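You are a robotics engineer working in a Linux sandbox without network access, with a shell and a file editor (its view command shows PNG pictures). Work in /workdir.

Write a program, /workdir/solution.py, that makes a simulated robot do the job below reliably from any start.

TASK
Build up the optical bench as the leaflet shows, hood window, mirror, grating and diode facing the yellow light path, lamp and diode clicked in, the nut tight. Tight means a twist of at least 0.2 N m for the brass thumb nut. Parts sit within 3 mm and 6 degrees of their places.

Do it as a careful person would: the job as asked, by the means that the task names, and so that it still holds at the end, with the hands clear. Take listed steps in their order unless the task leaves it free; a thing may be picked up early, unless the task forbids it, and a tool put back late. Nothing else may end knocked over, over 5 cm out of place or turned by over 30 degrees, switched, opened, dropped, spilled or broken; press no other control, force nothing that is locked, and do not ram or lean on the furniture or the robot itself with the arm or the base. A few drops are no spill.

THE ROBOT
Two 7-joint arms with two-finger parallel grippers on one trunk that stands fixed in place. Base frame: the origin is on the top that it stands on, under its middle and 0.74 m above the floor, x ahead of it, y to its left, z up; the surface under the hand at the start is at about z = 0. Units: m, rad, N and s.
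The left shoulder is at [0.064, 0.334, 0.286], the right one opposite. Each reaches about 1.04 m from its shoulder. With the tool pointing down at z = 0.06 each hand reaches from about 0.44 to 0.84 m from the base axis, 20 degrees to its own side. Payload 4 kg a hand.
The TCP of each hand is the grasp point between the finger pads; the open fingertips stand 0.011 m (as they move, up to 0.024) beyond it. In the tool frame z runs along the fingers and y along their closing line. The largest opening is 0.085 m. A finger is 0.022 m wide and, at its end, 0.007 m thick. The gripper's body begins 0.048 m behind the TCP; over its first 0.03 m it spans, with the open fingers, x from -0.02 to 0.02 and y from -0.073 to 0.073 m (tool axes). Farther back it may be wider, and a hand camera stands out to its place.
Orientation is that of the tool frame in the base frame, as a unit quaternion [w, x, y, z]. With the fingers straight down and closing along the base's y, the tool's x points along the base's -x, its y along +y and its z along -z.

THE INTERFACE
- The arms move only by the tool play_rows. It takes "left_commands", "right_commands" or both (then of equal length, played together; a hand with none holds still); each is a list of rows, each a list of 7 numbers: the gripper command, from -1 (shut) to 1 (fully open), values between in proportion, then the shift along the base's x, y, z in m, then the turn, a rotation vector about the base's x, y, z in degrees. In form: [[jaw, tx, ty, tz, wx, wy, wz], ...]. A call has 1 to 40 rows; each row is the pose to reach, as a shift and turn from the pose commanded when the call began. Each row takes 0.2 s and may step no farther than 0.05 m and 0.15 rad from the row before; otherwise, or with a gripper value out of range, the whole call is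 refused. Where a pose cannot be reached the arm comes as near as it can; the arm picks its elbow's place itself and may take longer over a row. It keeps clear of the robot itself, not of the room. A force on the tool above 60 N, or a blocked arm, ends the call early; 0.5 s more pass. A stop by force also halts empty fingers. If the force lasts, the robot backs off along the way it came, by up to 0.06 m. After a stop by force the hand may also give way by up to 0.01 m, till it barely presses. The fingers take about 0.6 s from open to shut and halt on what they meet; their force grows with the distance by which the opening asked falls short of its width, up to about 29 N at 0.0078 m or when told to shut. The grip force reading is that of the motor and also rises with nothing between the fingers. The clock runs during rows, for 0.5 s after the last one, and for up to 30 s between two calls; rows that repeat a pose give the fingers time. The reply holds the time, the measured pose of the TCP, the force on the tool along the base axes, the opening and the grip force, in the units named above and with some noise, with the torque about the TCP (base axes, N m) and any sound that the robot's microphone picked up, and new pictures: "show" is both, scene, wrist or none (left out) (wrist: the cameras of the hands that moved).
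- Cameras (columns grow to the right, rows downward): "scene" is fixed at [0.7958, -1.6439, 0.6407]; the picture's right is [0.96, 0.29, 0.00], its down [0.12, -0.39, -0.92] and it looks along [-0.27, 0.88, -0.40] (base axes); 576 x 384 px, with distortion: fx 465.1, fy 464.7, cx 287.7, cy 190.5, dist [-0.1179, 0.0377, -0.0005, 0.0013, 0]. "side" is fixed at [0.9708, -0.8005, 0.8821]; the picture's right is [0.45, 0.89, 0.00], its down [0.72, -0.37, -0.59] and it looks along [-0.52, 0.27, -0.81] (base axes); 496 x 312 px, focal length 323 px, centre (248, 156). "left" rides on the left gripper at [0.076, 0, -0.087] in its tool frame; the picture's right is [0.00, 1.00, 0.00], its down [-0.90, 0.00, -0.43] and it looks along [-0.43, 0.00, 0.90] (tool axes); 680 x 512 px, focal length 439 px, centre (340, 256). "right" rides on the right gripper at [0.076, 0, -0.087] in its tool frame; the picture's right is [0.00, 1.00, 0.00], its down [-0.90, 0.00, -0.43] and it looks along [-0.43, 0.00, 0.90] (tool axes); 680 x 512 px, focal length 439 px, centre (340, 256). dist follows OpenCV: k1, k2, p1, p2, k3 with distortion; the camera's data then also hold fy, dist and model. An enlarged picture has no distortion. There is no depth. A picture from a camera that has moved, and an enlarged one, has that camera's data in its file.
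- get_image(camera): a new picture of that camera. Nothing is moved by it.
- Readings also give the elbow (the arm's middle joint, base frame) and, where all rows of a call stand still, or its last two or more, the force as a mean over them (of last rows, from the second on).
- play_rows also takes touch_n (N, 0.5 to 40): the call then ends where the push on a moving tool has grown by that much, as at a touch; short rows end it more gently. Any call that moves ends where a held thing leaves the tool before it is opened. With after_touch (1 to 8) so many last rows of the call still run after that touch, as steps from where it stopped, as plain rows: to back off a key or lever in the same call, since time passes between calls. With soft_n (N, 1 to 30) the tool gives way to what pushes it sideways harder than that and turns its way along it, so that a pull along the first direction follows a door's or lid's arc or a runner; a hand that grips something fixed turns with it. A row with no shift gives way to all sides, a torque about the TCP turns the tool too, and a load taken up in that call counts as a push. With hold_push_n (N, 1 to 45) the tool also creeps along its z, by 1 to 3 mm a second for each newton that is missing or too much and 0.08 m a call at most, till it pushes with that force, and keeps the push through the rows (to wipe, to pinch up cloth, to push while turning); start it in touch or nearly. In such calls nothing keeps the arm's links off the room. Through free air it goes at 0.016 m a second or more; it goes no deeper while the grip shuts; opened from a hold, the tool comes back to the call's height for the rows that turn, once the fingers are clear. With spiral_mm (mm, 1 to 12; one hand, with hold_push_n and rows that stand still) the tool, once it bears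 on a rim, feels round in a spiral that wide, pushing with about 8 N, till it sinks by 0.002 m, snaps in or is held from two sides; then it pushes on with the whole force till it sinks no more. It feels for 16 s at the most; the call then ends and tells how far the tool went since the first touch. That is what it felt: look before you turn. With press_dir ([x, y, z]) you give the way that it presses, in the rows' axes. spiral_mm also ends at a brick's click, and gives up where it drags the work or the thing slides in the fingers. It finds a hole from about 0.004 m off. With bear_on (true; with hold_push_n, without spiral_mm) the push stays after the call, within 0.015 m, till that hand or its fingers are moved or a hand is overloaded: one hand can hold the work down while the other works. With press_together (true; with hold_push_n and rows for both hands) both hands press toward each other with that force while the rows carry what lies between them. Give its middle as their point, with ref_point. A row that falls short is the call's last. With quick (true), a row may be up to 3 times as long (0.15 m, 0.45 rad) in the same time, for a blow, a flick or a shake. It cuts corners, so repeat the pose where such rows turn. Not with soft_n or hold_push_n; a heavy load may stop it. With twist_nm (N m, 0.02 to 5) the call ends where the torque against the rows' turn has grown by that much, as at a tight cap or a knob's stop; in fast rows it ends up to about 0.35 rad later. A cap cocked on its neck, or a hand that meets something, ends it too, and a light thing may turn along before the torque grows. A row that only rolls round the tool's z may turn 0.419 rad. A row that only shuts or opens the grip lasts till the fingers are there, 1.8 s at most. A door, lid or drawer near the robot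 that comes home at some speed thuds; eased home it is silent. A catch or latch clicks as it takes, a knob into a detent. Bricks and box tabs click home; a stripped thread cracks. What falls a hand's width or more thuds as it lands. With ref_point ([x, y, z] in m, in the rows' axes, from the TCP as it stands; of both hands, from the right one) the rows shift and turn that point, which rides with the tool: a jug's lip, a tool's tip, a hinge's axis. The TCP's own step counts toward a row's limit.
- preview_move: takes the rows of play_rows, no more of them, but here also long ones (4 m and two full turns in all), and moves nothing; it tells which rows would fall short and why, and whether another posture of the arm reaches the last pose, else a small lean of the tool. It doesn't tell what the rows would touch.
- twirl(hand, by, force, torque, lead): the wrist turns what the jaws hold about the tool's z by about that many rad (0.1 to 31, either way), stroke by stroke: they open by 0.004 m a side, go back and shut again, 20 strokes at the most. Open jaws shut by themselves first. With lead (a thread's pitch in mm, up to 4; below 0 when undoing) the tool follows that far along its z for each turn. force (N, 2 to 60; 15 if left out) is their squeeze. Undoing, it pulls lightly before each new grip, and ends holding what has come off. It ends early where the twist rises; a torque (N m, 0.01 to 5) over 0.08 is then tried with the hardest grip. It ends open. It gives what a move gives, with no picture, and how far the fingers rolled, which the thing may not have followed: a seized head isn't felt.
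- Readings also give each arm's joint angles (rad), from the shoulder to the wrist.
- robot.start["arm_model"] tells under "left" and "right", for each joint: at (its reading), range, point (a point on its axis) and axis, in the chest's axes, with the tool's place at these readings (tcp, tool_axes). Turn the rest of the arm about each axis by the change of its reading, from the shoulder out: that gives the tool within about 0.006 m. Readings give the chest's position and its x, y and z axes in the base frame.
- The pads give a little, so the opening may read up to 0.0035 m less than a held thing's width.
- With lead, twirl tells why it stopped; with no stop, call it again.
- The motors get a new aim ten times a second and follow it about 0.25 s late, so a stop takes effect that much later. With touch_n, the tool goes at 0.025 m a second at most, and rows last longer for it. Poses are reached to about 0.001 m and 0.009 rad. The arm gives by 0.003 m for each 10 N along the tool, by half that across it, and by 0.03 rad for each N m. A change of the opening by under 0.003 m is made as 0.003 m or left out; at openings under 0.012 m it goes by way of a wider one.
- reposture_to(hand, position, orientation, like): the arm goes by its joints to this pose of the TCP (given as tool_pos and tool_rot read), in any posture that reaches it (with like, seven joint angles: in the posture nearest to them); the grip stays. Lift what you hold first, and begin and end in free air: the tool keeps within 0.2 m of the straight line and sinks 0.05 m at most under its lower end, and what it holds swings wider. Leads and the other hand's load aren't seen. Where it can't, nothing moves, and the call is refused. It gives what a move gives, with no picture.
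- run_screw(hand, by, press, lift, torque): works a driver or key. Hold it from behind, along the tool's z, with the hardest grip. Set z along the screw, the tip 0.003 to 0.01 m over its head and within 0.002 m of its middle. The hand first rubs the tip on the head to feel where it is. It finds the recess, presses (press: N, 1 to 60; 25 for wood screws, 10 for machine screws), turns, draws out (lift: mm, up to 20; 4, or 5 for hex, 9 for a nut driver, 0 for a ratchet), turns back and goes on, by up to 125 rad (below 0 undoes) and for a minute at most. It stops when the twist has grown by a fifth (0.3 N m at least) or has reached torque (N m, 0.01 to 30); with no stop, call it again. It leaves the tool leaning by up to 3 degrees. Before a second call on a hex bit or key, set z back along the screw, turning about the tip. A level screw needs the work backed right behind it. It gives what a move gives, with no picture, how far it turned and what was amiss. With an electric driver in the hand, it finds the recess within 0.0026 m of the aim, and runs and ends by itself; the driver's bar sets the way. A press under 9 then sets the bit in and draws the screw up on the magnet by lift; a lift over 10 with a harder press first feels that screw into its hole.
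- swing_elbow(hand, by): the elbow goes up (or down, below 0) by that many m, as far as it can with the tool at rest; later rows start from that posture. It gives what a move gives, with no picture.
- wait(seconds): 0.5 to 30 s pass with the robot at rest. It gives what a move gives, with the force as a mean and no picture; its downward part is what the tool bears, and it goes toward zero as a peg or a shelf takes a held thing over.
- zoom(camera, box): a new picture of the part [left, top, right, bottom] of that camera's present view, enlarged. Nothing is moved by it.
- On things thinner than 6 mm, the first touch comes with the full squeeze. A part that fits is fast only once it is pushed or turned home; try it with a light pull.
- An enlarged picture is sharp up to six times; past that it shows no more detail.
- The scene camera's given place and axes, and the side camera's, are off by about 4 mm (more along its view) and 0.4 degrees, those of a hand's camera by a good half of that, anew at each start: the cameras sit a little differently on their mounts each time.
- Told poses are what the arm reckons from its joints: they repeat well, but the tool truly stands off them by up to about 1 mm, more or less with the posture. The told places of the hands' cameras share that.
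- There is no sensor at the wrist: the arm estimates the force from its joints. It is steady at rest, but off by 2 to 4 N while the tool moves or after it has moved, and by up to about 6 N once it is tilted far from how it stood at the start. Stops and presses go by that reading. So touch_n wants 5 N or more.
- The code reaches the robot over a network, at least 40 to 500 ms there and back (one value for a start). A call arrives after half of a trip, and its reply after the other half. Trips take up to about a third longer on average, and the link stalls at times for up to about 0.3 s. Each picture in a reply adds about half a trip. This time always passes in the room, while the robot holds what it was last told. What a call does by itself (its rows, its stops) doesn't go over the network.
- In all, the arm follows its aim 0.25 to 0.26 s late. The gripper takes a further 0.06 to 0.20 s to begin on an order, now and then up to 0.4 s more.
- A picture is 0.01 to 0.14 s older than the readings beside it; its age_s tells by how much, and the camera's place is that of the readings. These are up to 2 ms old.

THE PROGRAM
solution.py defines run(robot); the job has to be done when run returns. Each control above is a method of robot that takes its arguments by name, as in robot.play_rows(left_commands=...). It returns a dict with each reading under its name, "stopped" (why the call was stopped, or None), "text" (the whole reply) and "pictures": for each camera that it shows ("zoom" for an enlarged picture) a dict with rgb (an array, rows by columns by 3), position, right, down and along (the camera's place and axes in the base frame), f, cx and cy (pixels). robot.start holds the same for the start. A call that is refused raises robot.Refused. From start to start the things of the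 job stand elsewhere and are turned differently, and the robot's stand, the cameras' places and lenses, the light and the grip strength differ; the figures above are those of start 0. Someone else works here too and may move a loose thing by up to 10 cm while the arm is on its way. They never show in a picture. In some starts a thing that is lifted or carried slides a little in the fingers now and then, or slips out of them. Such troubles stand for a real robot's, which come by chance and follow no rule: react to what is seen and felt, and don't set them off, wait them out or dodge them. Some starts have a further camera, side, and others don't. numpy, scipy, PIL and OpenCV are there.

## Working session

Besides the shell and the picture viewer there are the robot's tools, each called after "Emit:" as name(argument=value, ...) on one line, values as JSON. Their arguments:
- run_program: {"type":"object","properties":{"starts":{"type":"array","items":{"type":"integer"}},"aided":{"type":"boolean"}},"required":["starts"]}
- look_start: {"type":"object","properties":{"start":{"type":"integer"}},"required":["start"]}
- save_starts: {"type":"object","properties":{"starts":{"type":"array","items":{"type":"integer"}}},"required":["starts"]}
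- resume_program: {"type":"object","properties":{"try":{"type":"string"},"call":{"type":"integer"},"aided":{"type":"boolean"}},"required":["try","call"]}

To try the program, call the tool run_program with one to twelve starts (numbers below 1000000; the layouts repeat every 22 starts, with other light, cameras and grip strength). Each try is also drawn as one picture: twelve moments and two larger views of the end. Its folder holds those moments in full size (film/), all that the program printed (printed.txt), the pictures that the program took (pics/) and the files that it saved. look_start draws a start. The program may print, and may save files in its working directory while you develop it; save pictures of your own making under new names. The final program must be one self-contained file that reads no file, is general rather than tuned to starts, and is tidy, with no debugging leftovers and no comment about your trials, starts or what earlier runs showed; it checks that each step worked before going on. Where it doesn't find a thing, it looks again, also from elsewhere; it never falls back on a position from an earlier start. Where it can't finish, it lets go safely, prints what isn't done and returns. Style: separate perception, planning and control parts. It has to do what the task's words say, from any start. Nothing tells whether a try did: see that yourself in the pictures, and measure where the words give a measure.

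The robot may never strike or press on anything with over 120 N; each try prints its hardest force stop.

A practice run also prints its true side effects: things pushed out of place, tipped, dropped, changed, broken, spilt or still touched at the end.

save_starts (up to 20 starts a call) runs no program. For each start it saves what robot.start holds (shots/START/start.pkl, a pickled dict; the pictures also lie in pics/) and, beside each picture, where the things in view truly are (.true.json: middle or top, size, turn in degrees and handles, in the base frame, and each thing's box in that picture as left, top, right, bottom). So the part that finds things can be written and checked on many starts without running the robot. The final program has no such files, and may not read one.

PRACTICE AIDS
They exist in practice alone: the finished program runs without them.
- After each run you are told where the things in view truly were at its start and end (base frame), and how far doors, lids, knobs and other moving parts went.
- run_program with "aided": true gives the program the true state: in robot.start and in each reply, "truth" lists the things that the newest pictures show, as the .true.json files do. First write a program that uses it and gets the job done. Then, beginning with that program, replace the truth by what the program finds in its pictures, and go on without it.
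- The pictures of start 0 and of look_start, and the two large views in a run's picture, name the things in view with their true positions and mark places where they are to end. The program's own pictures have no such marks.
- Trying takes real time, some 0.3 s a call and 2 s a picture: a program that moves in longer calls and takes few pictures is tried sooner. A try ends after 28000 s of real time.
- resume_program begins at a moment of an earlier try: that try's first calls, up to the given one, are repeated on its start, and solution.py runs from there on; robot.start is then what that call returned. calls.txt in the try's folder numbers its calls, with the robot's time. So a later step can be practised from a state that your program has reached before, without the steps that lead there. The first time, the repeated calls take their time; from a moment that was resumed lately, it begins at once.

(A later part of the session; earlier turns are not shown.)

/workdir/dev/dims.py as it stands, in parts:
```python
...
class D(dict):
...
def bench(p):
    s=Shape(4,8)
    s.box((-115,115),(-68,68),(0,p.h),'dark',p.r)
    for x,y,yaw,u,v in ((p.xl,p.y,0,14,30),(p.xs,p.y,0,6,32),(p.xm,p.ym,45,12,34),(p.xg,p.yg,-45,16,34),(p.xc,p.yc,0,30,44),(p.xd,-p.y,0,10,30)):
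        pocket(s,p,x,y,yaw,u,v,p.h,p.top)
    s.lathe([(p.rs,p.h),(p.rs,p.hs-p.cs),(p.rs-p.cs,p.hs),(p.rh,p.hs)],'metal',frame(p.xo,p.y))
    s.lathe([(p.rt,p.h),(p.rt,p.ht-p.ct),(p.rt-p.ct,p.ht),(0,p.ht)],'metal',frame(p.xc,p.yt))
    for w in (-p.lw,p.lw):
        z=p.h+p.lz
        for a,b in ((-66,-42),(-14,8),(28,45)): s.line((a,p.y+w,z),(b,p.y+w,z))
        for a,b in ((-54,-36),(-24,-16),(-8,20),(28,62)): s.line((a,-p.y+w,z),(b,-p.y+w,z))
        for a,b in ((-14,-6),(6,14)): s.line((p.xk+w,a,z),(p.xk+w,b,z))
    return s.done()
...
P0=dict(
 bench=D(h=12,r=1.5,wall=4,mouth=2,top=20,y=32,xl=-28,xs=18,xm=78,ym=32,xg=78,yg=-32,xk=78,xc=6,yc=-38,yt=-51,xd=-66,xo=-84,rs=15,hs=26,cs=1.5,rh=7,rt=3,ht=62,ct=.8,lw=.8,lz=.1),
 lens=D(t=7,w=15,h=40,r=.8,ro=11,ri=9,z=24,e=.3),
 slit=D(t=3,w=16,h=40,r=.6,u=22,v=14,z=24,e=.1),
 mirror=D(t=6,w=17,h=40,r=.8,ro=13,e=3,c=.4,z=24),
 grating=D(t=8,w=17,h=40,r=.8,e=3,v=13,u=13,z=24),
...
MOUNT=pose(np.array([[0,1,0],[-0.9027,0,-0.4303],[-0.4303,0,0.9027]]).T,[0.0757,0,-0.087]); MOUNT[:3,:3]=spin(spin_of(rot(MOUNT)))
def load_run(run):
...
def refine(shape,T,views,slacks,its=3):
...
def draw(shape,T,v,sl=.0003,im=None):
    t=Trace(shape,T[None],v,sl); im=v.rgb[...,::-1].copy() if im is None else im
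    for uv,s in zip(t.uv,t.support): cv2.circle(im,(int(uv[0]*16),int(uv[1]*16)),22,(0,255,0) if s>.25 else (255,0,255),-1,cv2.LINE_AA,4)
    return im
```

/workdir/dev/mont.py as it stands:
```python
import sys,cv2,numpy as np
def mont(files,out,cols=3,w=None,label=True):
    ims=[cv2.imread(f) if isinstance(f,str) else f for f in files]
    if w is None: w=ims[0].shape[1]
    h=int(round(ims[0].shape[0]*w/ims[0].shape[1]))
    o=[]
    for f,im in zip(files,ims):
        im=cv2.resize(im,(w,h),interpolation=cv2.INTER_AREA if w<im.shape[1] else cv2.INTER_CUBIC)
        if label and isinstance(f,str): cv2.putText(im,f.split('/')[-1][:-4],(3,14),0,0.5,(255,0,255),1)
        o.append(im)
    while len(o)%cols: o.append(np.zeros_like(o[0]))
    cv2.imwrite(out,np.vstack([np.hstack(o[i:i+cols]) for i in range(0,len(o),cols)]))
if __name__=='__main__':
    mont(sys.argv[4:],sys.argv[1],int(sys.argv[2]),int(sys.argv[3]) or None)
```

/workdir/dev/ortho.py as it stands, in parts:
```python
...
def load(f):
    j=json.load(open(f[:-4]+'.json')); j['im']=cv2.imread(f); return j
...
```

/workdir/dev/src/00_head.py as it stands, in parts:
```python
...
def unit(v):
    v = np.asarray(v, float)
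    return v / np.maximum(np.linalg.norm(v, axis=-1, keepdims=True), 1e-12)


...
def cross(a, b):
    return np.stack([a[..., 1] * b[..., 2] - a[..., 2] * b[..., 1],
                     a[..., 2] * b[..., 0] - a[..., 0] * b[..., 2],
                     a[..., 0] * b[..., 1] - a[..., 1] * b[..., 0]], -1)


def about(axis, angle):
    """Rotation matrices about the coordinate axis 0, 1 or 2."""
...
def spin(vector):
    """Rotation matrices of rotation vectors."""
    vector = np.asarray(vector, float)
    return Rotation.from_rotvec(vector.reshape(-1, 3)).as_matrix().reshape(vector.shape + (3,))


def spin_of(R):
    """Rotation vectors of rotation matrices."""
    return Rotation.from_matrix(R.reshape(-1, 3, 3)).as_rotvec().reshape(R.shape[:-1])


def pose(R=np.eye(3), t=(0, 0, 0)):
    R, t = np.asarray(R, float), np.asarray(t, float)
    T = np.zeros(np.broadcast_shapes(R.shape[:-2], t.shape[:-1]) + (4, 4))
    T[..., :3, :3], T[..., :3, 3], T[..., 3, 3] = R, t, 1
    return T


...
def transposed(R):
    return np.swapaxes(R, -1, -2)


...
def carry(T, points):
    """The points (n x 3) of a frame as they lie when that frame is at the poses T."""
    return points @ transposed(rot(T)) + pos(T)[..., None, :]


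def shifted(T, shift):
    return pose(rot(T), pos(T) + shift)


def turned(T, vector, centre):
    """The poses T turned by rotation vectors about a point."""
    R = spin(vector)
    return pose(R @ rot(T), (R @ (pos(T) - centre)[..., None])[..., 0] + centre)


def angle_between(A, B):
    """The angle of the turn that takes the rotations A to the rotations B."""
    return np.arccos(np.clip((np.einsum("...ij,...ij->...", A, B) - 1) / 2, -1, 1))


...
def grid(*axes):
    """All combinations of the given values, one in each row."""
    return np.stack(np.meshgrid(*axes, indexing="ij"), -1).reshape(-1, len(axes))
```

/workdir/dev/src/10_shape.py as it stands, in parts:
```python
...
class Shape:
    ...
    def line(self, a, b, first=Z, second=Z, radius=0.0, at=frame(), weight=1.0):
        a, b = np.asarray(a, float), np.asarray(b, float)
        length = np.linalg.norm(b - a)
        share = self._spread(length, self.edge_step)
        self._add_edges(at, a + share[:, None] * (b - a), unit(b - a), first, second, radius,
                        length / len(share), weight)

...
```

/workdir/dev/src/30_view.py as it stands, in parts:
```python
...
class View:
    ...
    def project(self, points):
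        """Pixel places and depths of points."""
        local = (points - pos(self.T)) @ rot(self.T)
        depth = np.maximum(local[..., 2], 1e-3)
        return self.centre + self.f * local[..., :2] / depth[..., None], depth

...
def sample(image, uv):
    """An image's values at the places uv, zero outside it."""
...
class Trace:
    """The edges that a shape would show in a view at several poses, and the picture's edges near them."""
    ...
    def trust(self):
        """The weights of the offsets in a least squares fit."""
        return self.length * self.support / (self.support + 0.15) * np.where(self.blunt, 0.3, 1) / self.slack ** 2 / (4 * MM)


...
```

View /tmp/a.png

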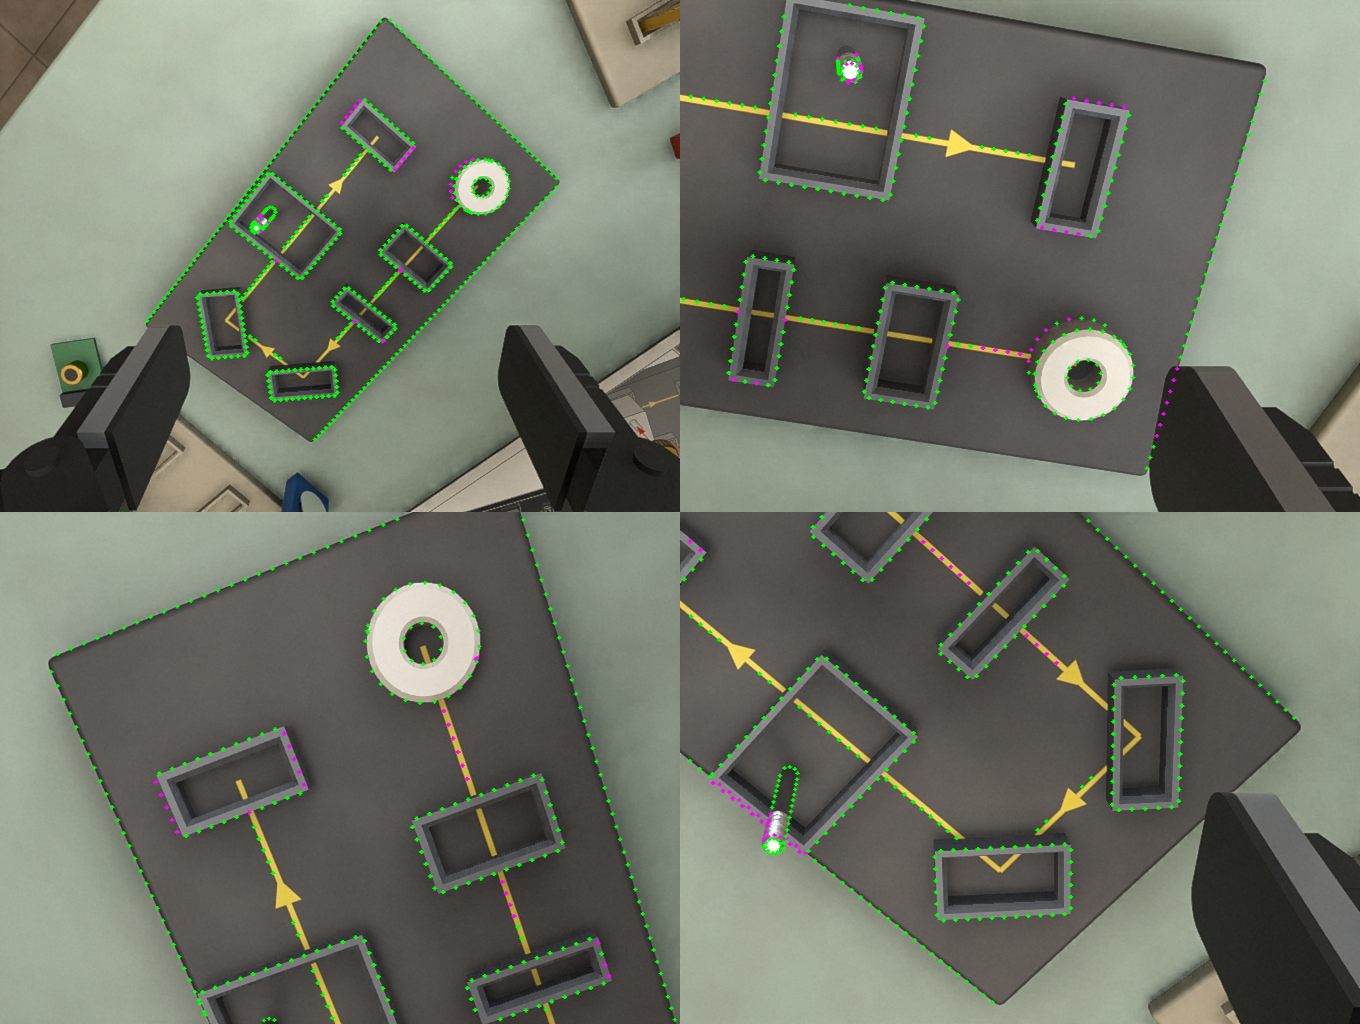

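```bash
cd /workdir; cat > /tmp/y.py <<'EOF'
import sys; sys.path.insert(0,'/workdir/dev')
from dims import *
np.set_printoptions(precision=2,suppress=True,linewidth=170)
from scipy.optimize import least_squares
def yellow(v):
    im=v.rgb.astype(np.float32); return np.maximum((im[...,0]+im[...,1])/2-im[...,2]-25,0)
segs={'A':((-64,32),(-43,32)),'A2':((-13,32),(7,32)),'A3':((28,32),(44,32)),'B':((-54,-32),(-40,-32)),'B2':((-6,-32),(18,-32)),'B3':((29,-32),(40,-32)),'C':((78,14),(78,8)),'C2':((78,-8),(78,-14))}
for run in ('004_start3','005_start3','006_start3','006_start6','006_start4'):
    V,tr=load_run(run); t=tr['optical bench']; T=pose(about(2,np.radians(t['yaw'])),[*t['centre'][:2],0])
    print(run)
    for n,v in V.items():
        if not('bench' in n or 'optical' in n): continue
        Y_=yellow(v); out=[]
        for k,(a,b) in segs.items():
            a,b=np.array(a,float),np.array(b,float); d=unit(b-a); nn=np.array([0,1.]) if k[0]!='C' else np.array([1.,0])
            s=np.linspace(0,1,20); o=np.linspace(-4,4,81)
            P=a+s[:,None,None]*(b-a)+o[None,:,None]*nn; P=np.concatenate([P,np.full(P.shape[:2]+(1,),12.)],-1)*MM
            uv,_=v.project(carry(T,P.reshape(-1,3))); val=sample(Y_,uv).reshape(20,81)
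            m=val.sum(1); ok=m>0.6*np.median(m[m>0]) if (m>0).sum()>8 else m>1e9
            out.append(np.median((val@o)[ok]/m[ok]) if ok.any() else np.nan)
        e=(pos(v.T)-pos(T))@rot(T)
        print(n.ljust(14),np.array(out),' eye',e*1000,'slope',e[:2]/e[2])
EOF
python3 /tmp/y.py
```

```text
004_start3
x002_bench     [1.52 1.56 1.6  2.4  2.48 2.52 0.27 0.26]  eye [-53.76 -44.52 271.91] slope [-0.2  -0.16]
x003_benchz    [1.53 1.57  nan 2.4  2.48 2.53  nan  nan]  eye [-53.77 -44.66 271.91] slope [-0.2  -0.16]
x004_benchz    [1.51 1.55 1.58  nan 2.47 2.51 0.37 0.39]  eye [-53.71 -44.73 272.01] slope [-0.2  -0.16]
x005_bench     [-0.04  0.03  0.07  0.91  0.98  1.03 -0.19 -0.17]  eye [ 12.58 -68.35 272.91] slope [ 0.05 -0.25]
x006_benchz    [0.02 0.08 0.12 0.97 1.04 1.08  nan  nan]  eye [ 12.52 -68.27 272.91] slope [ 0.05 -0.25]
x007_benchz    [ 0.    0.06  0.1    nan  1.02  1.06 -0.17 -0.14]  eye [ 12.52 -68.27 272.91] slope [ 0.05 -0.25]
x008_bench     [1.39 1.47 1.53 2.29 2.39 2.45 1.87 1.86]  eye [-65.48  24.37 272.71] slope [-0.24  0.09]
x009_benchz    [1.47 1.54 1.58 2.36 2.44  nan  nan  nan]  eye [-65.28  24.14 272.81] slope [-0.24  0.09]
x010_benchz    [ nan 1.54 1.58  nan 2.47 2.52 1.9  1.87]  eye [-65.28  24.14 272.81] slope [-0.24  0.09]
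x011_bench     [1.26 1.35 1.43 2.23 2.32 2.38 2.54 2.54]  eye [-46.4   50.17 272.21] slope [-0.17  0.18]
x012_benchz    [1.26 1.35 1.41 2.21 2.31  nan  nan  nan]  eye [-46.33  50.09 272.31] slope [-0.17  0.18]
x013_benchz    [ nan 1.33 1.4  2.2  2.3  2.35 2.59 2.56]  eye [-46.33  50.09 272.41] slope [-0.17  0.18]
005_start3
x001_optical   [2.43 2.43 2.41 3.16 3.16 3.16 2.18 2.23]  eye [-208.18  -95.86  223.37] slope [-0.93 -0.43]
x002_optical   [-0.24 -0.18 -0.15  0.93  1.01  1.04 -0.5  -0.46]  eye [  7.09 -77.36 320.57] slope [ 0.02 -0.24]
x003_optical   [ 2.41  2.52  2.51  3.25  3.31  3.32 -0.38   nan]  eye [  21.57 -244.44  203.07] slope [ 0.11 -1.2 ]
x004_optical   [-0.7  -0.51 -0.34  0.33  0.47  0.56 -1.54   nan]  eye [221.28 -58.98 224.07] slope [ 0.99 -0.26]
006_start3
x001_optical   [1.25 1.3  1.34 2.34 2.42 2.47 0.02 0.05]  eye [-67.5  -38.69 321.04] slope [-0.21 -0.12]
x002_optical   [3.12 3.08 3.05 3.63 3.6  3.58 1.42 1.01]  eye [-123.39 -212.6   202.54] slope [-0.61 -1.05]
x003_optical   [ 1.08  1.3   1.45  2.22  2.39  2.49 -1.29   nan]  eye [ 114.27 -199.47  223.04] slope [ 0.51 -0.89]
x004_optical   [-1.07 -0.89 -0.74 -0.    0.13  0.21 -0.97   nan]  eye [208.24 -36.41 242.94] slope [ 0.86 -0.15]
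x005_optical   [-0.87 -0.73 -0.62  0.44  0.57  0.68  2.87  2.86]  eye [-72.5  198.75 243.94] slope [-0.3   0.81]
006_start6
x001_optical   [0.72 0.7  0.69 2.11 2.11 2.11 2.7  2.7 ]  eye [-59.82  49.87 320.51] slope [-0.19  0.16]
x002_optical   [1.04 1.03  nan 2.07 2.06  nan 3.63 3.8 ]  eye [-242.95   38.99  202.81] slope [-1.2   0.19]
x003_optical   [3.36 3.26 3.19 3.79 3.72 3.69 3.02 3.02]  eye [-145.18 -178.59  224.11] slope [-0.65 -0.8 ]
x004_optical   [-1.68 -1.72 -1.74 -0.48 -0.5  -0.52   nan  0.23]  eye [159.75 139.68 242.71] slope [0.66 0.58]
006_start4
x001_optical   [-0.2  -0.76 -1.19  1.47  0.88  0.58 -0.78 -1.  ]  eye [-47.22  62.34 320.13] slope [-0.15  0.19]
x002_optical   [-1.88 -2.42 -2.77 -0.21 -0.84   nan  2.56  2.35]  eye [-226.01   96.71  202.83] slope [-1.11  0.48]
x003_optical   [ 0.67  0.06 -0.4   2.05  1.46  1.12  3.16  3.05]  eye [-182.94 -137.75  224.53] slope [-0.81 -0.61]
x004_optical   [1.96 1.41 0.85 3.13 2.79 2.46 2.87  nan]  eye [ -11.05 -211.62  242.13] slope [-0.05 -0.87]
x005_optical   [ 1.41  0.81  0.35  2.73  2.35  2.03 -1.18 -1.39]  eye [188.69  96.27 242.13] slope [0.78 0.4 ]
```

```bash
cd /workdir; python3 - <<'EOF'
import sys; sys.path.insert(0,'/workdir/dev')
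from dims import *
np.set_printoptions(precision=2,suppress=True,linewidth=170)
for run in ('004_start3','005_start3','006_start3','006_start6','006_start4','005_start1'):
    J=[(f,json.load(open(f))) for f in sorted(glob.glob(f'/workdir/runs/{run}/x*.json'))]
    told=np.array([pose(spin(spin_of(np.array([j['right'],j['down'],j['along']]).T)),j['position']) for f,j in J])
    tool=np.array([pose(j['R'],j['p']) for f,j in J]); nom=tool@MOUNT
    dt=(pos(nom)-pos(told))*1000; dw=spin_of(rot(nom)@transposed(rot(told)))*1000
    dtl=np.einsum('nji,nj->ni',rot(tool),dt); dwl=np.einsum('nji,nj->ni',rot(tool),dw)
    print(run,len(J),'base',dt.mean(0),dt.std(0),dw.mean(0),dw.std(0),'| tool',dtl.mean(0),dtl.std(0),dwl.mean(0),dwl.std(0))
print({k:v for k,v in J[0][1].items() if k not in('truth',)})
print({k:v for k,v in J[5][1].items() if k not in('truth',)})
EOF
python3 dev/mont.py /tmp/a.png 2 680 runs/005_start3/x001_optical.png runs/005_start3/x003_optical.png runs/006_start6/x002_optical.png runs/006_start4/x005_optical.png
```

```text
004_start3 13 base [ 1.2  -0.25 -0.19] [0.21 0.28 0.2 ] [-0.84  0.01  1.14] [1.15 1.7  1.5 ] | tool [-0.56  0.05  0.13] [0.27 1.13 0.16] [ 0.73 -1.49 -1.  ] [1.17 1.02 1.53]
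005_start3 40 base [ 1.3  -0.32 -0.03] [0.2  0.24 0.23] [-1.03  0.64  1.24] [0.9  0.88 0.9 ] | tool [-0.5  -1.03  0.09] [0.63 0.4  0.28] [-0.02  0.97 -1.22] [1.05 1.05 0.88]
006_start3 16 base [ 1.12 -0.35 -0.16] [0.23 0.15 0.2 ] [-0.63 -0.14  1.29] [1.49 0.95 0.8 ] | tool [-0.41 -0.03  0.33] [0.61 0.86 0.34] [-0.31 -0.79 -1.25] [1.09 1.32 0.78]
006_start6 19 base [ 0.81 -0.99 -0.19] [0.21 0.16 0.19] [-1.52 -1.98  1.13] [0.89 0.89 0.75] | tool [-0.33 -0.37  0.25] [0.75 0.87 0.38] [ 0.31 -1.59 -1.26] [1.63 1.41 0.91]
006_start4 22 base [-1.25 -0.41 -0.07] [0.22 0.19 0.15] [ 1.27 -1.81  0.65] [0.92 0.52 0.94] | tool [ 0.47 -0.18 -0.06] [0.73 0.95 0.41] [-0.79 -0.91 -0.47] [1.58 1.41 1.08]
005_start1 32 base [ 0.29 -1.29 -0.03] [0.33 0.19 0.24] [ 0.15  0.69 -1.08] [0.79 1.01 1.18] | tool [ 1.02 -0.46 -0.31] [0.46 0.53 0.33] [-0.14 -0.16  1.14] [1.14 0.97 1.05]
{'position': [0.2324, -0.5938, 0.2233], 'right': [0.259, 0.9659, -0.0046], 'down': [0.6217, -0.163, 0.7661], 'along': [0.7392, -0.2013, -0.6427], 'f': 571.0, 'cx': 339.4, 'cy': 254.7, 'age_s': 0.014, 'p': [0.3339, -0.6224, 0.1752], 'R': [[-0.8790737195667494, 0.26057410193483244, 0.3991622890102914], [0.2353827929364369, 0.9654439218469627, -0.11186140781430406], [-0.4145169916378849, -0.004378489421149705, -0.9100310392914445]], 'q': [-1.0, 0.225, 0.056, 2.211, -0.693, 0.494, -1.77], 'w': 0.0852}
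{'position': [0.2773, -0.3098, 0.2812], 'right': [-0.8201, 0.5722, 0.0026], 'down': [0.5529, 0.7913, 0.2612], 'along': [0.1474, 0.2156, -0.9653], 'f': 1443.4, 'cx': 344.9, 'cy': 257.6, 'age_s': 0.022, 'p': [0.3109, -0.2626, 0.1819], 'R': [[-0.5617795056040533, -0.8203454875251719, -0.10694422929898109], [-0.8069057529619283, 0.5718593065264859, -0.14791902979667504], [0.18250176141672866, 0.0031960344388201473, -0.9832003317959452]], 'q': [-1.768, -0.812, -1.408, 2.112, -0.644, 1.304, -1.524], 'w': 0.0852}
```

View /tmp/a.png

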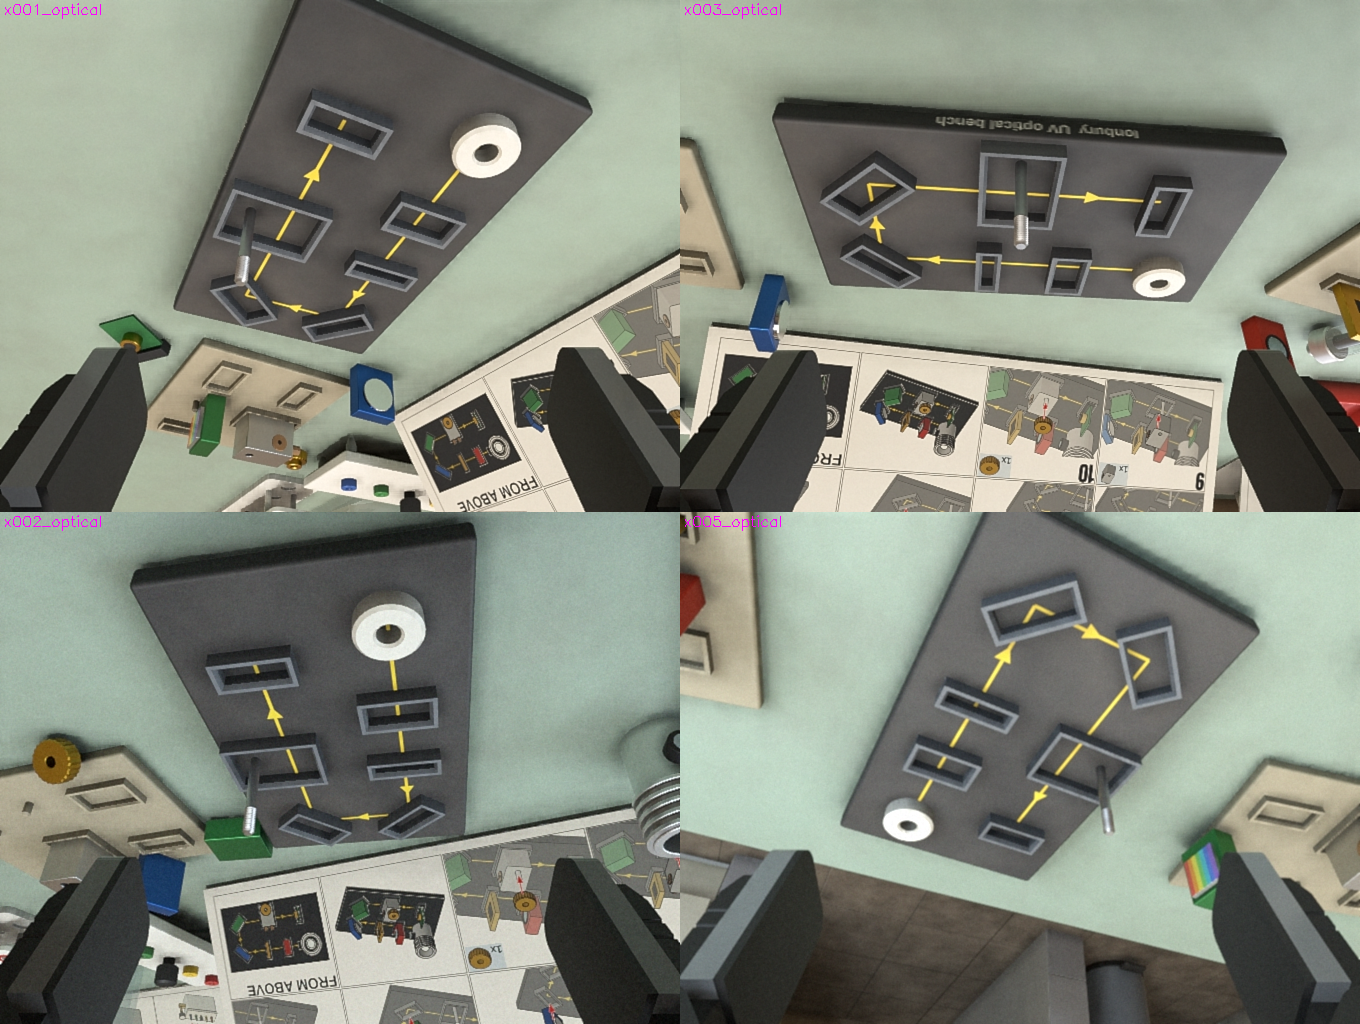

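```bash
cd /workdir; cat > dev/fitdims.py <<'EOF'
import sys; sys.path.insert(0,'/workdir/dev')
from dims import *
import dims, pickle
np.set_printoptions(precision=2,suppress=True,linewidth=170)
def remount(v,m):
    if not hasattr(v,'T0'): v.T0=v.T.copy(); v.f0=v.f
    v.T=v.T0@pose(spin(m[3:6]),m[:3]); v.f=v.f0*(1+m[6])
def fit(fn,p,free,inst,slacks,its=3,vsig=0.0003,psig=3.0,mounts=None,msig=None,flat=False,show=True):
    """inst: list of dict(T,views,run)."""
    p=D(p); n=len(free)
    for I in inst: I.setdefault('dv',[np.zeros(3) for v in I['views']])
    runs=sorted(mounts) if msig is not None else []
    for sl in slacks:
      for _ in range(its):
        S=fn(p); dS=[]
        for k in free:
            for h in (1e-4,-1e-4):
                q=D(p); q[k]+=h; s=fn(q)
                if len(s.edge)==len(S.edge): break
            dS.append(((s.edge-S.edge)/h,(s.radius-S.radius)/h))
        N=n+7*len(runs)+sum(6+3*len(I['views']) for I in inst); H=np.zeros((N,N)); g=np.zeros(N); o=n+7*len(runs)
        K=(0.3e-3/sl)**2*3
        H[:n,:n]+=np.eye(n)*K/psig**2*7
        for r,run in enumerate(runs):
            k=np.arange(n+7*r,n+7*r+7); H[k,k]+=K/np.array(msig)**2; g[k]-=K/np.array(msig)**2*mounts[run]
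        sc=[]
        for I in inst:
            T=I['T']; c=carry(T,S.middle[None])[0]; o0=o; o+=6; s=[]
            for j,v in enumerate(I['views']):
                if mounts: remount(v,mounts[I['run']])
                Tv=shifted(T,I['dv'][j]); t=Trace(S,Tv[None],v,sl); loc=(t.points-pos(Tv))@rot(Tv)
                d=unit(loc-S.edge[t.index]); pl=t.push@rot(T)
                J=np.zeros((len(loc),N))
                for k in range(n): J[:,k]=dot(pl,dS[k][0][t.index]+dS[k][1][t.index,None]*d)
                J[:,o0:o0+3]=t.push; J[:,o0+3:o0+6]=cross(t.points-c,t.push); J[:,o:o+3]=t.push
                if runs:
                    m=n+7*runs.index(I['run']); a=t.points-pos(v.T); R=rot(v.T)
                    J[:,m:m+3]=-t.push@R; J[:,m+3:m+6]=-cross(a,t.push)@R; J[:,m+6]=dot(t.push,a-np.outer(a@R[:,2],R[:,2]))
                w=t.trust(); H+=J.T@(w[:,None]*J); g+=J.T@(w*t.offset)
                k=np.arange(o,o+3); lam=K/vsig**2; H[k,k]+=lam; g[k]-=lam*I['dv'][j]; o+=3
                s.append((t.length*t.support).sum()/t.length.sum())
            k=np.arange(o0,o0+6); H[k,k]+=np.array([1,1,1]+[S.reach**2]*3)*.3/sl**2
            if flat:
                k=np.array([o0+3,o0+4]); H[k,k]+=1e9; g[k]-=1e9*cross(Z,rot(T)[:,2])[:2]
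            sc.append(np.mean(s))
        x=np.linalg.solve(H,g); o=n+7*len(runs)
        for k in range(n): p[free[k]]+=x[k]
        for r,run in enumerate(runs): mounts[run]=mounts[run]+x[n+7*r:n+7*r+7]
        for I in inst:
            c=carry(I['T'],S.middle[None])[0]; I['T']=shifted(turned(I['T'],x[o+3:o+6],c),x[o:o+3]); o+=6
            for j in range(len(I['views'])): I['dv'][j]=I['dv'][j]+x[o:o+3]; o+=3
      if show: print(sl,np.round(sc,2))
    if show: print(','.join(f'{k}={round(float(v),2)}' for k,v in p.items()))
    return p
def sheet(S,inst,out,sl=.0003,cols=3,most=6):
    ims=[draw(S,shifted(I['T'],I['dv'][j]),v,sl) for I in inst for j,v in enumerate(I['views'])]
    ims=[ims[i] for i in np.unique(np.linspace(0,len(ims)-1,most).round().astype(int))]
    while len(ims)%cols: ims.append(ims[0]*0)
    cv2.imwrite(out,np.vstack([np.hstack(ims[i:i+cols]) for i in range(0,len(ims),cols)]))
if __name__=='__main__':
    inst=[]; mounts={}
    for run in ('004_start3','005_start3','006_start3','006_start6','006_start4'):
        V,tr=load_run(run); t=tr['optical bench']; T=pose(about(2,np.radians(t['yaw'])),[*t['centre'][:2],0]); st=run.split('_')[1]
        inst.append(dict(T=T,T0=T,run=st,views=[v for n,v in V.items() if 'bench' in n or 'optical' in n])); mounts[st]=np.zeros(7)
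    p=D(P0['bench']); p.update(hs=22,rh=5.3,xo=-82,dw=31,wall=4,mouth=1)
    ms=[.003]*3+[.01]*3+[.01]
    p=fit(bench,p,['top','hs','ht','xo','yc','yt'],inst,(.002,.001),mounts=mounts,msig=ms,flat=True)
    p=fit(bench,p,[k for k in p if k not in('lz','dw')],inst,(.0005,.0003,.0002),mounts=mounts,msig=ms,flat=True)
    for I in inst: print((pos(I['T'])-pos(I['T0']))*1000,np.degrees(spin_of(rot(I['T'])@rot(I['T0']).T)),np.abs(I['dv']).max(0)*1000)
    for k,m in mounts.items(): print(k,m*1000)
    sheet(bench(p),inst[:1],'/tmp/a.png',cols=2,most=4)
EOF
time python3 dev/fitdims.py
```

```text
0.002 [0.8  0.79 0.8  0.75 0.77]
0.001 [0.76 0.75 0.76 0.7  0.73]
h=12.0,r=1.5,wall=4.0,mouth=1.0,top=19.74,y=32.0,xl=-28.0,xs=18.0,xm=78.0,ym=32.0,xg=78.0,yg=-32.0,xk=78.0,xc=6.0,yc=-38.32,yt=-50.52,xd=-66.0,xo=-82.26,rs=15.0,hs=22.13,cs=1.5,rh=5.3,rt=3.0,ht=59.83,ct=0.8,lw=0.8,lz=0.1,dw=31.0
0.0005 [0.75 0.72 0.72 0.68 0.66]
0.0003 [0.75 0.69 0.71 0.66 0.63]
0.0002 [0.76 0.73 0.75 0.69 0.67]
h=12.26,r=3.06,wall=4.11,mouth=1.89,top=20.15,y=31.93,xl=-27.99,xs=18.01,xm=77.99,ym=32.01,xg=77.99,yg=-29.99,xk=78.2,xc=6.0,yc=-37.98,yt=-49.97,xd=-65.98,xo=-81.95,rs=15.08,hs=22.17,cs=1.5,rh=5.21,rt=2.83,ht=59.2,ct=0.8,lw=0.97,lz=0.1,dw=31.0
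[-0.44  0.15  2.94] [-0.   -0.    0.01] [0.11 0.14 0.08]
[-0.46  0.15  3.03] [ 0.   -0.    0.01] [0.06 0.17 0.03]
[-0.51  0.2   3.02] [ 0.   -0.    0.03] [0.1  0.15 0.18]
[0.18 0.55 2.43] [0.   0.   0.07] [0.05 0.08 0.03]
[ 0.2  -0.04  3.19] [ 0.    0.   -0.37] [0.17 0.11 0.17]
start3 [-0.92  0.06  2.49 -2.75 -2.03  0.88 -0.76]
start6 [-1.32 -0.26  0.94 -0.39  1.8  -1.29  1.18]
start4 [ 0.94  1.71 -1.01  1.12  2.61 -4.46  0.36]
real	0m8.291s
user	0m11.835s
sys	0m0.196s
```

```bash
cd /workdir; python3 - <<'EOF'
import re
s=open('dev/dims.py').read()
s=s.replace("for x,y,yaw,u,v in ((p.xl,p.y,0,14,30),(p.xs,p.y,0,6,32),(p.xm,p.ym,45,12,34),(p.xg,p.yg,-45,16,34),(p.xc,p.yc,0,30,44),(p.xd,-p.y,0,10,30)):",
"for x,y,yaw,u,v in ((p.xl,p.y,0,p.ul,p.vl),(p.xs,p.y,0,p.us,p.vs),(p.xm,p.ym,45,p.um,p.vm),(p.xg,p.yg,-45,p.ug,p.vg),(p.xc,p.yc,0,p.uc,p.vc),(p.xd,p.yd,0,p.ud,p.vd)):")
s=s.replace("s.line((a,-p.y+w,z),(b,-p.y+w,z))","s.line((a,p.y2+w,z),(b,p.y2+w,z))")
s=s.replace("s.box((-115,115),(-68,68),(0,p.h),'dark',p.r)","s.box((-p.L,p.L),(-p.W,p.W),(p.h0,p.h),'dark',p.r)")
s=re.sub(r" bench=D\(.*\),\n"," bench=D(L=115,W=68,h0=3,h=15,r=2,wall=4.1,mouth=1.9,top=23,y=32,y2=-30,yd=-30,xl=-28,xs=18,xm=78,ym=32,xg=78,yg=-30,xk=78,xc=6,yc=-38,yt=-50,xd=-66,xo=-82,rs=15,hs=25,cs=1.2,rh=5.3,rt=3,ht=62,ct=.8,lw=.9,lz=.1,ul=14,vl=30,us=6,vs=32,um=12,vm=34,ug=16,vg=34,uc=30,vc=44,ud=10,vd=30),\n",s)
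open('dev/dims.py','w').write(s)
s=open('dev/fitdims.py').read()
a=s.index("    p=D(P0['bench'])"); b=s.index("    for I in inst: print((pos")
s=s[:a]+'''    p=D(P0['bench'])
    ms=[.003]*3+[.01]*3+[.0001]
    p=fit(bench,p,['top'],inst,(.002,.001),mounts=mounts,msig=ms,flat=True)
    p=fit(bench,p,[k for k in p if k not in('lz','top','wall','xm','ym')],inst,(.0005,.0003,.0002),mounts=mounts,msig=ms,flat=True)
    pickle.dump((mounts,[I['T'] for I in inst]),open('/workdir/dev/mounts.pkl','wb'))
'''+s[b:]
open('dev/fitdims.py','w').write(s)
EOF
python3 dev/fitdims.py
cat > /tmp/o.py <<'EOF'
import sys; sys.path.insert(0,'/workdir/dev')
from fitdims import *
mounts,Ts=pickle.load(open('/workdir/dev/mounts.pkl','rb'))
V,_=load_run('004_start3'); T=Ts[0]
def ortho(v,T,x,y,z,half,res=.06):
    a=np.arange(-half,half,res); g=grid(-a+y,a+x)[:,::-1]; P=np.c_[g,np.full(len(g),z)]*MM
    uv,_=v.project(carry(T,P)); im=cv2.remap(v.rgb,uv.reshape(len(a),len(a),2).astype(np.float32),None,cv2.INTER_CUBIC)[...,::-1]
    im=np.clip(im*1.6,0,255).astype(np.uint8).copy()
    for k in range(-int(half),int(half)+1):
        c=int((k+half)/res); L=14 if k%5==0 else 6
        cv2.line(im,(c,len(a)//2-L),(c,len(a)//2),(0,0,255),1); cv2.line(im,(len(a)//2-L,c),(len(a)//2,c),(0,0,255),1)
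    return im
for v in V.values(): remount(v,mounts['start3'])
ims=[ortho(V['x010_benchz'],T,18,32,23,22),ortho(V['x007_benchz'],T,18,32,23,22)]
cv2.imwrite('/tmp/a.png',np.hstack(ims))
EOF
python3 /tmp/o.py
```

```text
0.002 [0.82 0.8  0.81 0.76 0.77]
0.001 [0.87 0.84 0.85 0.78 0.8 ]
L=115.0,W=68.0,h0=3.0,h=15.0,r=2.0,wall=4.1,mouth=1.9,top=22.96,y=32.0,y2=-30.0,yd=-30.0,xl=-28.0,xs=18.0,xm=78.0,ym=32.0,xg=78.0,yg=-30.0,xk=78.0,xc=6.0,yc=-38.0,yt=-50.0,xd=-66.0,xo=-82.0,rs=15.0,hs=25.0,cs=1.2,rh=5.3,rt=3.0,ht=62.0,ct=0.8,lw=0.9,lz=0.1,ul=14.0,vl=30.0,us=6.0,vs=32.0,um=12.0,vm=34.0,ug=16.0,vg=34.0,uc=30.0,vc=44.0,ud=10.0,vd=30.0
0.0005 [0.85 0.81 0.82 0.76 0.75]
0.0003 [0.84 0.79 0.81 0.74 0.72]
0.0002 [0.83 0.78 0.81 0.74 0.72]
L=115.03,W=68.02,h0=2.73,h=15.08,r=3.17,wall=4.1,mouth=1.87,top=22.96,y=31.9,y2=-30.01,yd=-30.05,xl=-27.99,xs=18.01,xm=78.0,ym=32.0,xg=78.02,yg=-30.0,xk=78.21,xc=6.02,yc=-38.01,yt=-50.01,xd=-65.98,xo=-81.98,rs=15.09,hs=24.97,cs=1.5,rh=5.21,rt=2.83,ht=62.01,ct=0.8,lw=0.94,lz=0.1,ul=14.04,vl=30.03,us=6.02,vs=32.04,um=12.05,vm=34.04,ug=16.04,vg=34.04,uc=30.02,vc=44.02,ud=10.03,vd=30.03
[-0.43  0.16  0.18] [-0.    0.    0.02] [0.12 0.13 0.06]
[-0.45  0.18  0.25] [0.   0.   0.02] [0.06 0.15 0.04]
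[-0.48  0.22  0.23] [ 0.   -0.    0.04] [0.09 0.15 0.2 ]
[ 0.17  0.57 -0.31] [0.   0.   0.07] [0.06 0.09 0.03]
[ 0.17 -0.01  0.39] [ 0.    0.   -0.37] [0.16 0.12 0.19]
start3 [-1.    0.04  2.21 -2.89 -1.72  0.46  0.  ]
start6 [-1.3  -0.19  1.12 -0.28  1.72 -1.47  0.  ]
start4 [ 0.98  1.74 -1.03  1.18  2.5  -4.61  0.  ]
```

View /tmp/a.png

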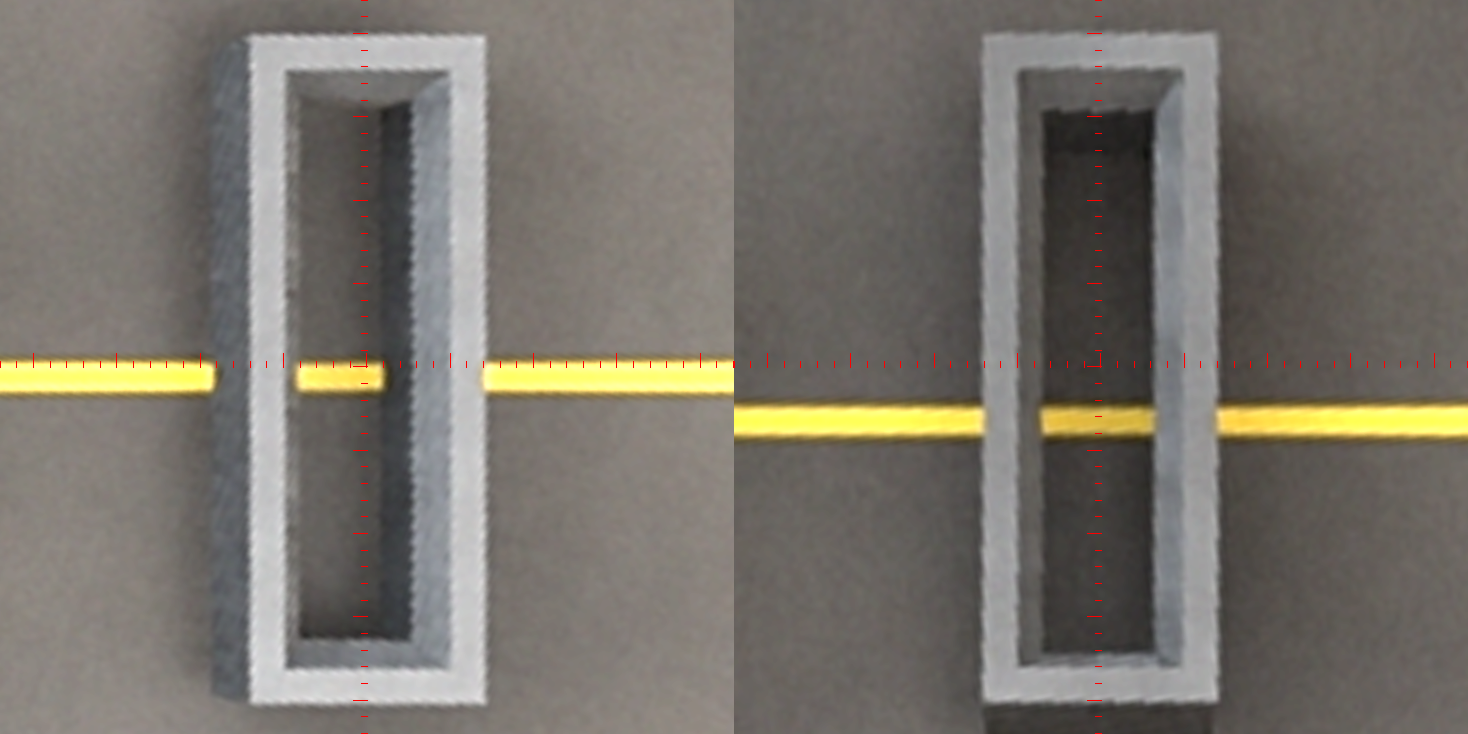

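```bash
cd /workdir; cat > dev/initparts.py <<'EOF'
import sys; sys.path.insert(0,'/workdir/dev')
from fitdims import *
import time
mounts,Ts=pickle.load(open('/workdir/dev/mounts.pkl','rb')); mounts['start1']=np.zeros(7)
TAG=dict(lens='lens',slit='slit',mirror='mirror',grating='grating',cell='cell',hood='lamp',diode='diode',lamp='deuterium',nut='thumb')
out={}
Rs=Rotation.random(700,random_state=1).as_matrix()
for run in ('005_start3','006_start3','006_start4','006_start6','005_start1'):
    V,tr=load_run(run); st=run.split('_')[1]
    for k,tag in TAG.items():
        vs=[v for n,v in V.items() if n.split('_')[1]==tag]
        if len(vs)<2: continue
        for v in vs: remount(v,mounts[st])
        S=globals()[k](D(P0[k])); c=np.array(tr[NAMES[k]]['centre']); t0=time.time()
        R=Rs[:150] if k in('lamp','nut') else Rs
        T=pose(R,c-R@S.middle); T=T[carry(T,S.corners)[...,2].min(1)>-0.006]
        T,sc=refine(S,T,vs[:3],(.003,),2); T=T[np.argsort(-sc)[:60]]
        T,sc=refine(S,T,vs,(.002,.001,.0005),2); o=np.argsort(-sc)
        print(run,k,len(vs),sc[o[:6]].round(),np.degrees(angle_between(rot(T[o[:6]]),rot(T[o[0]]))).round(),'z',rot(T[o[0]])[:,2],'x',rot(T[o[0]])[:,0],'%.1f'%(time.time()-t0),tr[NAMES[k]]['tilt'],(carry(T[o[0]],S.middle[None])[0]-c)*1000,flush=True)
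        out[run,k]=(T[o[0]],[v.name for v in vs])
pickle.dump(out,open('/workdir/dev/init.pkl','wb'))
EOF
python3 dev/initparts.py
```

```text
005_start3 lens 4 [495. 495. 495. 494. 494. 494.] [  0.   0.   0. 180. 180. 180.] z [-0.  0.  1.] x [-0.89 -0.46 -0.  ] 2.0 0 [ 0.46 -0.13 -0.05]
005_start3 slit 4 [374. 373. 298. 293. 265. 265.] [  0.   0. 180.   2. 179. 178.] z [-0.01 -0.    1.  ] x [0.86 0.52 0.01] 1.5 0 [ 0.25  0.04 -0.06]
005_start3 mirror 4 [478. 478. 478. 478. 462. 346.] [  0.   0.   0.   0.   0. 180.] z [-0.  0.  1.] x [-0.68  0.73 -0.  ] 1.6 0 [-0.29 -0.37  0.26]
005_start3 grating 4 [479. 476. 472. 470. 440. 440.] [  0.   0.   0.   0. 180. 180.] z [-0. -0.  1.] x [-0.68 -0.74 -0.  ] 1.9 0 [ 1.03 -0.34 -0.38]
005_start3 cell 4 [611. 601. 435. 399. 374. 332.] [  0.   1. 180. 180.   6.  98.] z [0.01 0.02 1.  ] x [ 0.68 -0.74  0.01] 2.2 0 [-0.34  0.41  1.12]
005_start3 hood 4 [1480. 1412.  854.  728.  719.  705.] [  0.  98.  61. 133.  59. 131.] z [-0.01  0.    1.  ] x [-0.33 -0.94  0.  ] 7.0 0 [-2.53 -0.66  0.36]
005_start3 diode 4 [0. 0. 0. 0. 0. 0.] [  0.  95. 165.  57.  67. 102.] z [ 0.79  0.6  -0.1 ] x [-0.05 -0.11 -0.99] 0.2 96 [ 0.  0. -0.]
005_start3 lamp 4 [323. 319. 317. 310. 309. 247.] [  0.  47. 116. 119.  47.  42.] z [-0.87 -0.47  0.15] x [ 0.01 -0.32 -0.95] 0.8 79 [-0.13 -0.11  0.45]
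005_start3 nut 4 [361. 262. 238. 216. 203. 202.] [  0. 114. 180.  11. 145. 151.] z [ 0.02 -0.02 -1.  ] x [ 0.97 -0.24  0.02] 0.6 180 [-4.3   1.21  4.56]
006_start3 grating 3 [440. 440. 440. 440. 324. 322.] [  0.   0.   0.   0. 180. 180.] z [-0. -0.  1.] x [-0.68 -0.74 -0.  ] 1.7 0 [ 0.08 -0.35  0.27]
006_start3 cell 2 [264. 257. 187. 158. 151. 106.] [  0.   0.   2. 179. 179.   5.] z [-0.    0.01  1.  ] x [ 0.69 -0.73  0.01] 1.4 0 [-0.03  0.3   0.33]
006_start3 diode 4 [719. 719. 490. 486. 474. 229.] [  0.   0. 180. 180. 180. 180.] z [-0.98 -0.15 -0.11] x [-0.11 -0.01  0.99] 0.5 96 [ 0.26  0.3  -0.19]
006_start3 nut 2 [191. 185. 183. 182. 181. 162.] [  0. 140.  96. 159. 136. 106.] z [ 0.03 -0.01 -1.  ] x [-0.61  0.79 -0.02] 0.3 180 [ 0.18 -0.03 -0.45]
006_start4 grating 5 [703. 703. 703. 703. 702. 702.] [0. 0. 0. 0. 0. 0.] z [-0.  0.  1.] x [-0.68  0.74 -0.  ] 1.9 0 [-0.32 -0.14  0.26]
006_start4 cell 3 [430. 424. 319. 267. 250. 173.] [  0.   0.   2. 180.   2. 180.] z [-0.    0.01  1.  ] x [ 0.81 -0.59  0.01] 2.1 0 [-0.58  0.57  0.34]
006_start4 hood 4 [1390. 1171. 1164. 1142. 1107. 1058.] [0. 3. 2. 3. 7. 5.] z [ 0.01  0.01 -1.  ] x [ 0.96 -0.27  0.01] 6.4 180 [ 1.37 -2.64  0.57]
006_start4 nut 5 [426. 424. 424. 422. 418. 416.] [  0.  72.  98. 155.  29. 139.] z [-0. -0.  1.] x [1.   0.01 0.  ] 0.7 0 [-0.08 -0.22 -0.33]
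006_start6 grating 5 [510. 510. 510. 509. 509. 495.] [  0.   0.   0.   0.   0. 180.] z [ 0.48 -0.88  0.01] x [ 0. -0. -1.] 0.4 90 [-0.14  0.02 -0.87]
006_start6 cell 3 [396. 388. 254. 202. 162. 136.] [  0.   0. 180. 179. 179.   7.] z [0.01 0.01 1.  ] x [ 0.6  -0.8   0.01] 2.1 0 [-0.03 -0.28 -0.19]
006_start6 hood 3 [1096.  900.  596.  539.  534.  527.] [  0.  83. 133.  55.  33.  41.] z [ 0.01 -0.    1.  ] x [ 0.67 -0.75 -0.01] 5.8 0 [ 3.9  -0.24 -0.22]
006_start6 nut 4 [313. 311. 310. 307. 306. 306.] [  0. 103.   5. 164. 143. 124.] z [-0.57 -0.48  0.66] x [-0.37 -0.57 -0.74] 0.6 49 [-0.05  0.27 -0.7 ]
005_start1 mirror 4 [0. 0. 0. 0. 0. 0.] [  0.  67. 102.  16. 162. 176.] z [ 0.79  0.6  -0.1 ] x [-0.05 -0.11 -0.99] 0.1 90 [0. 0. 0.]
005_start1 grating 4 [0. 0. 0. 0. 0. 0.] [  0. 131. 134. 170. 160.  57.] z [-0.09  0.93 -0.36] x [ 0.71 -0.19 -0.68] 0.3 0 [0. 0. 0.]
005_start1 cell 4 [0. 0. 0. 0. 0. 0.] [  0.  93.  77. 119.  66. 155.] z [0.3  0.09 0.95] x [ 0.33 -0.94 -0.01] 0.3 0 [0. 0. 0.]
005_start1 hood 4 [919. 870. 748. 613. 611. 597.] [  0.  76.  42. 105.   6. 159.] z [-0.59  0.8   0.09] x [-0.69 -0.45 -0.56] 2.2 86 [ 0.32  1.08 -1.62]
005_start1 diode 4 [0. 0. 0. 0. 0. 0.] [  0. 131. 170. 160.  57.  36.] z [-0.09  0.93 -0.36] x [ 0.71 -0.19 -0.68] 0.3 90 [0. 0. 0.]
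005_start1 lamp 4 [212. 210. 202. 201. 161.  -9.] [  0. 154.   5.  90. 141. 137.] z [-0.6   0.79 -0.06] x [0.69 0.56 0.46] 0.6 94 [-0.14  0.62  1.92]
005_start1 nut 4 [0. 0. 0. 0. 0. 0.] [  0. 131. 134. 170. 160.  57.] z [-0.09  0.93 -0.36] x [ 0.71 -0.19 -0.68] 0.2 0 [0. 0. 0.]
```

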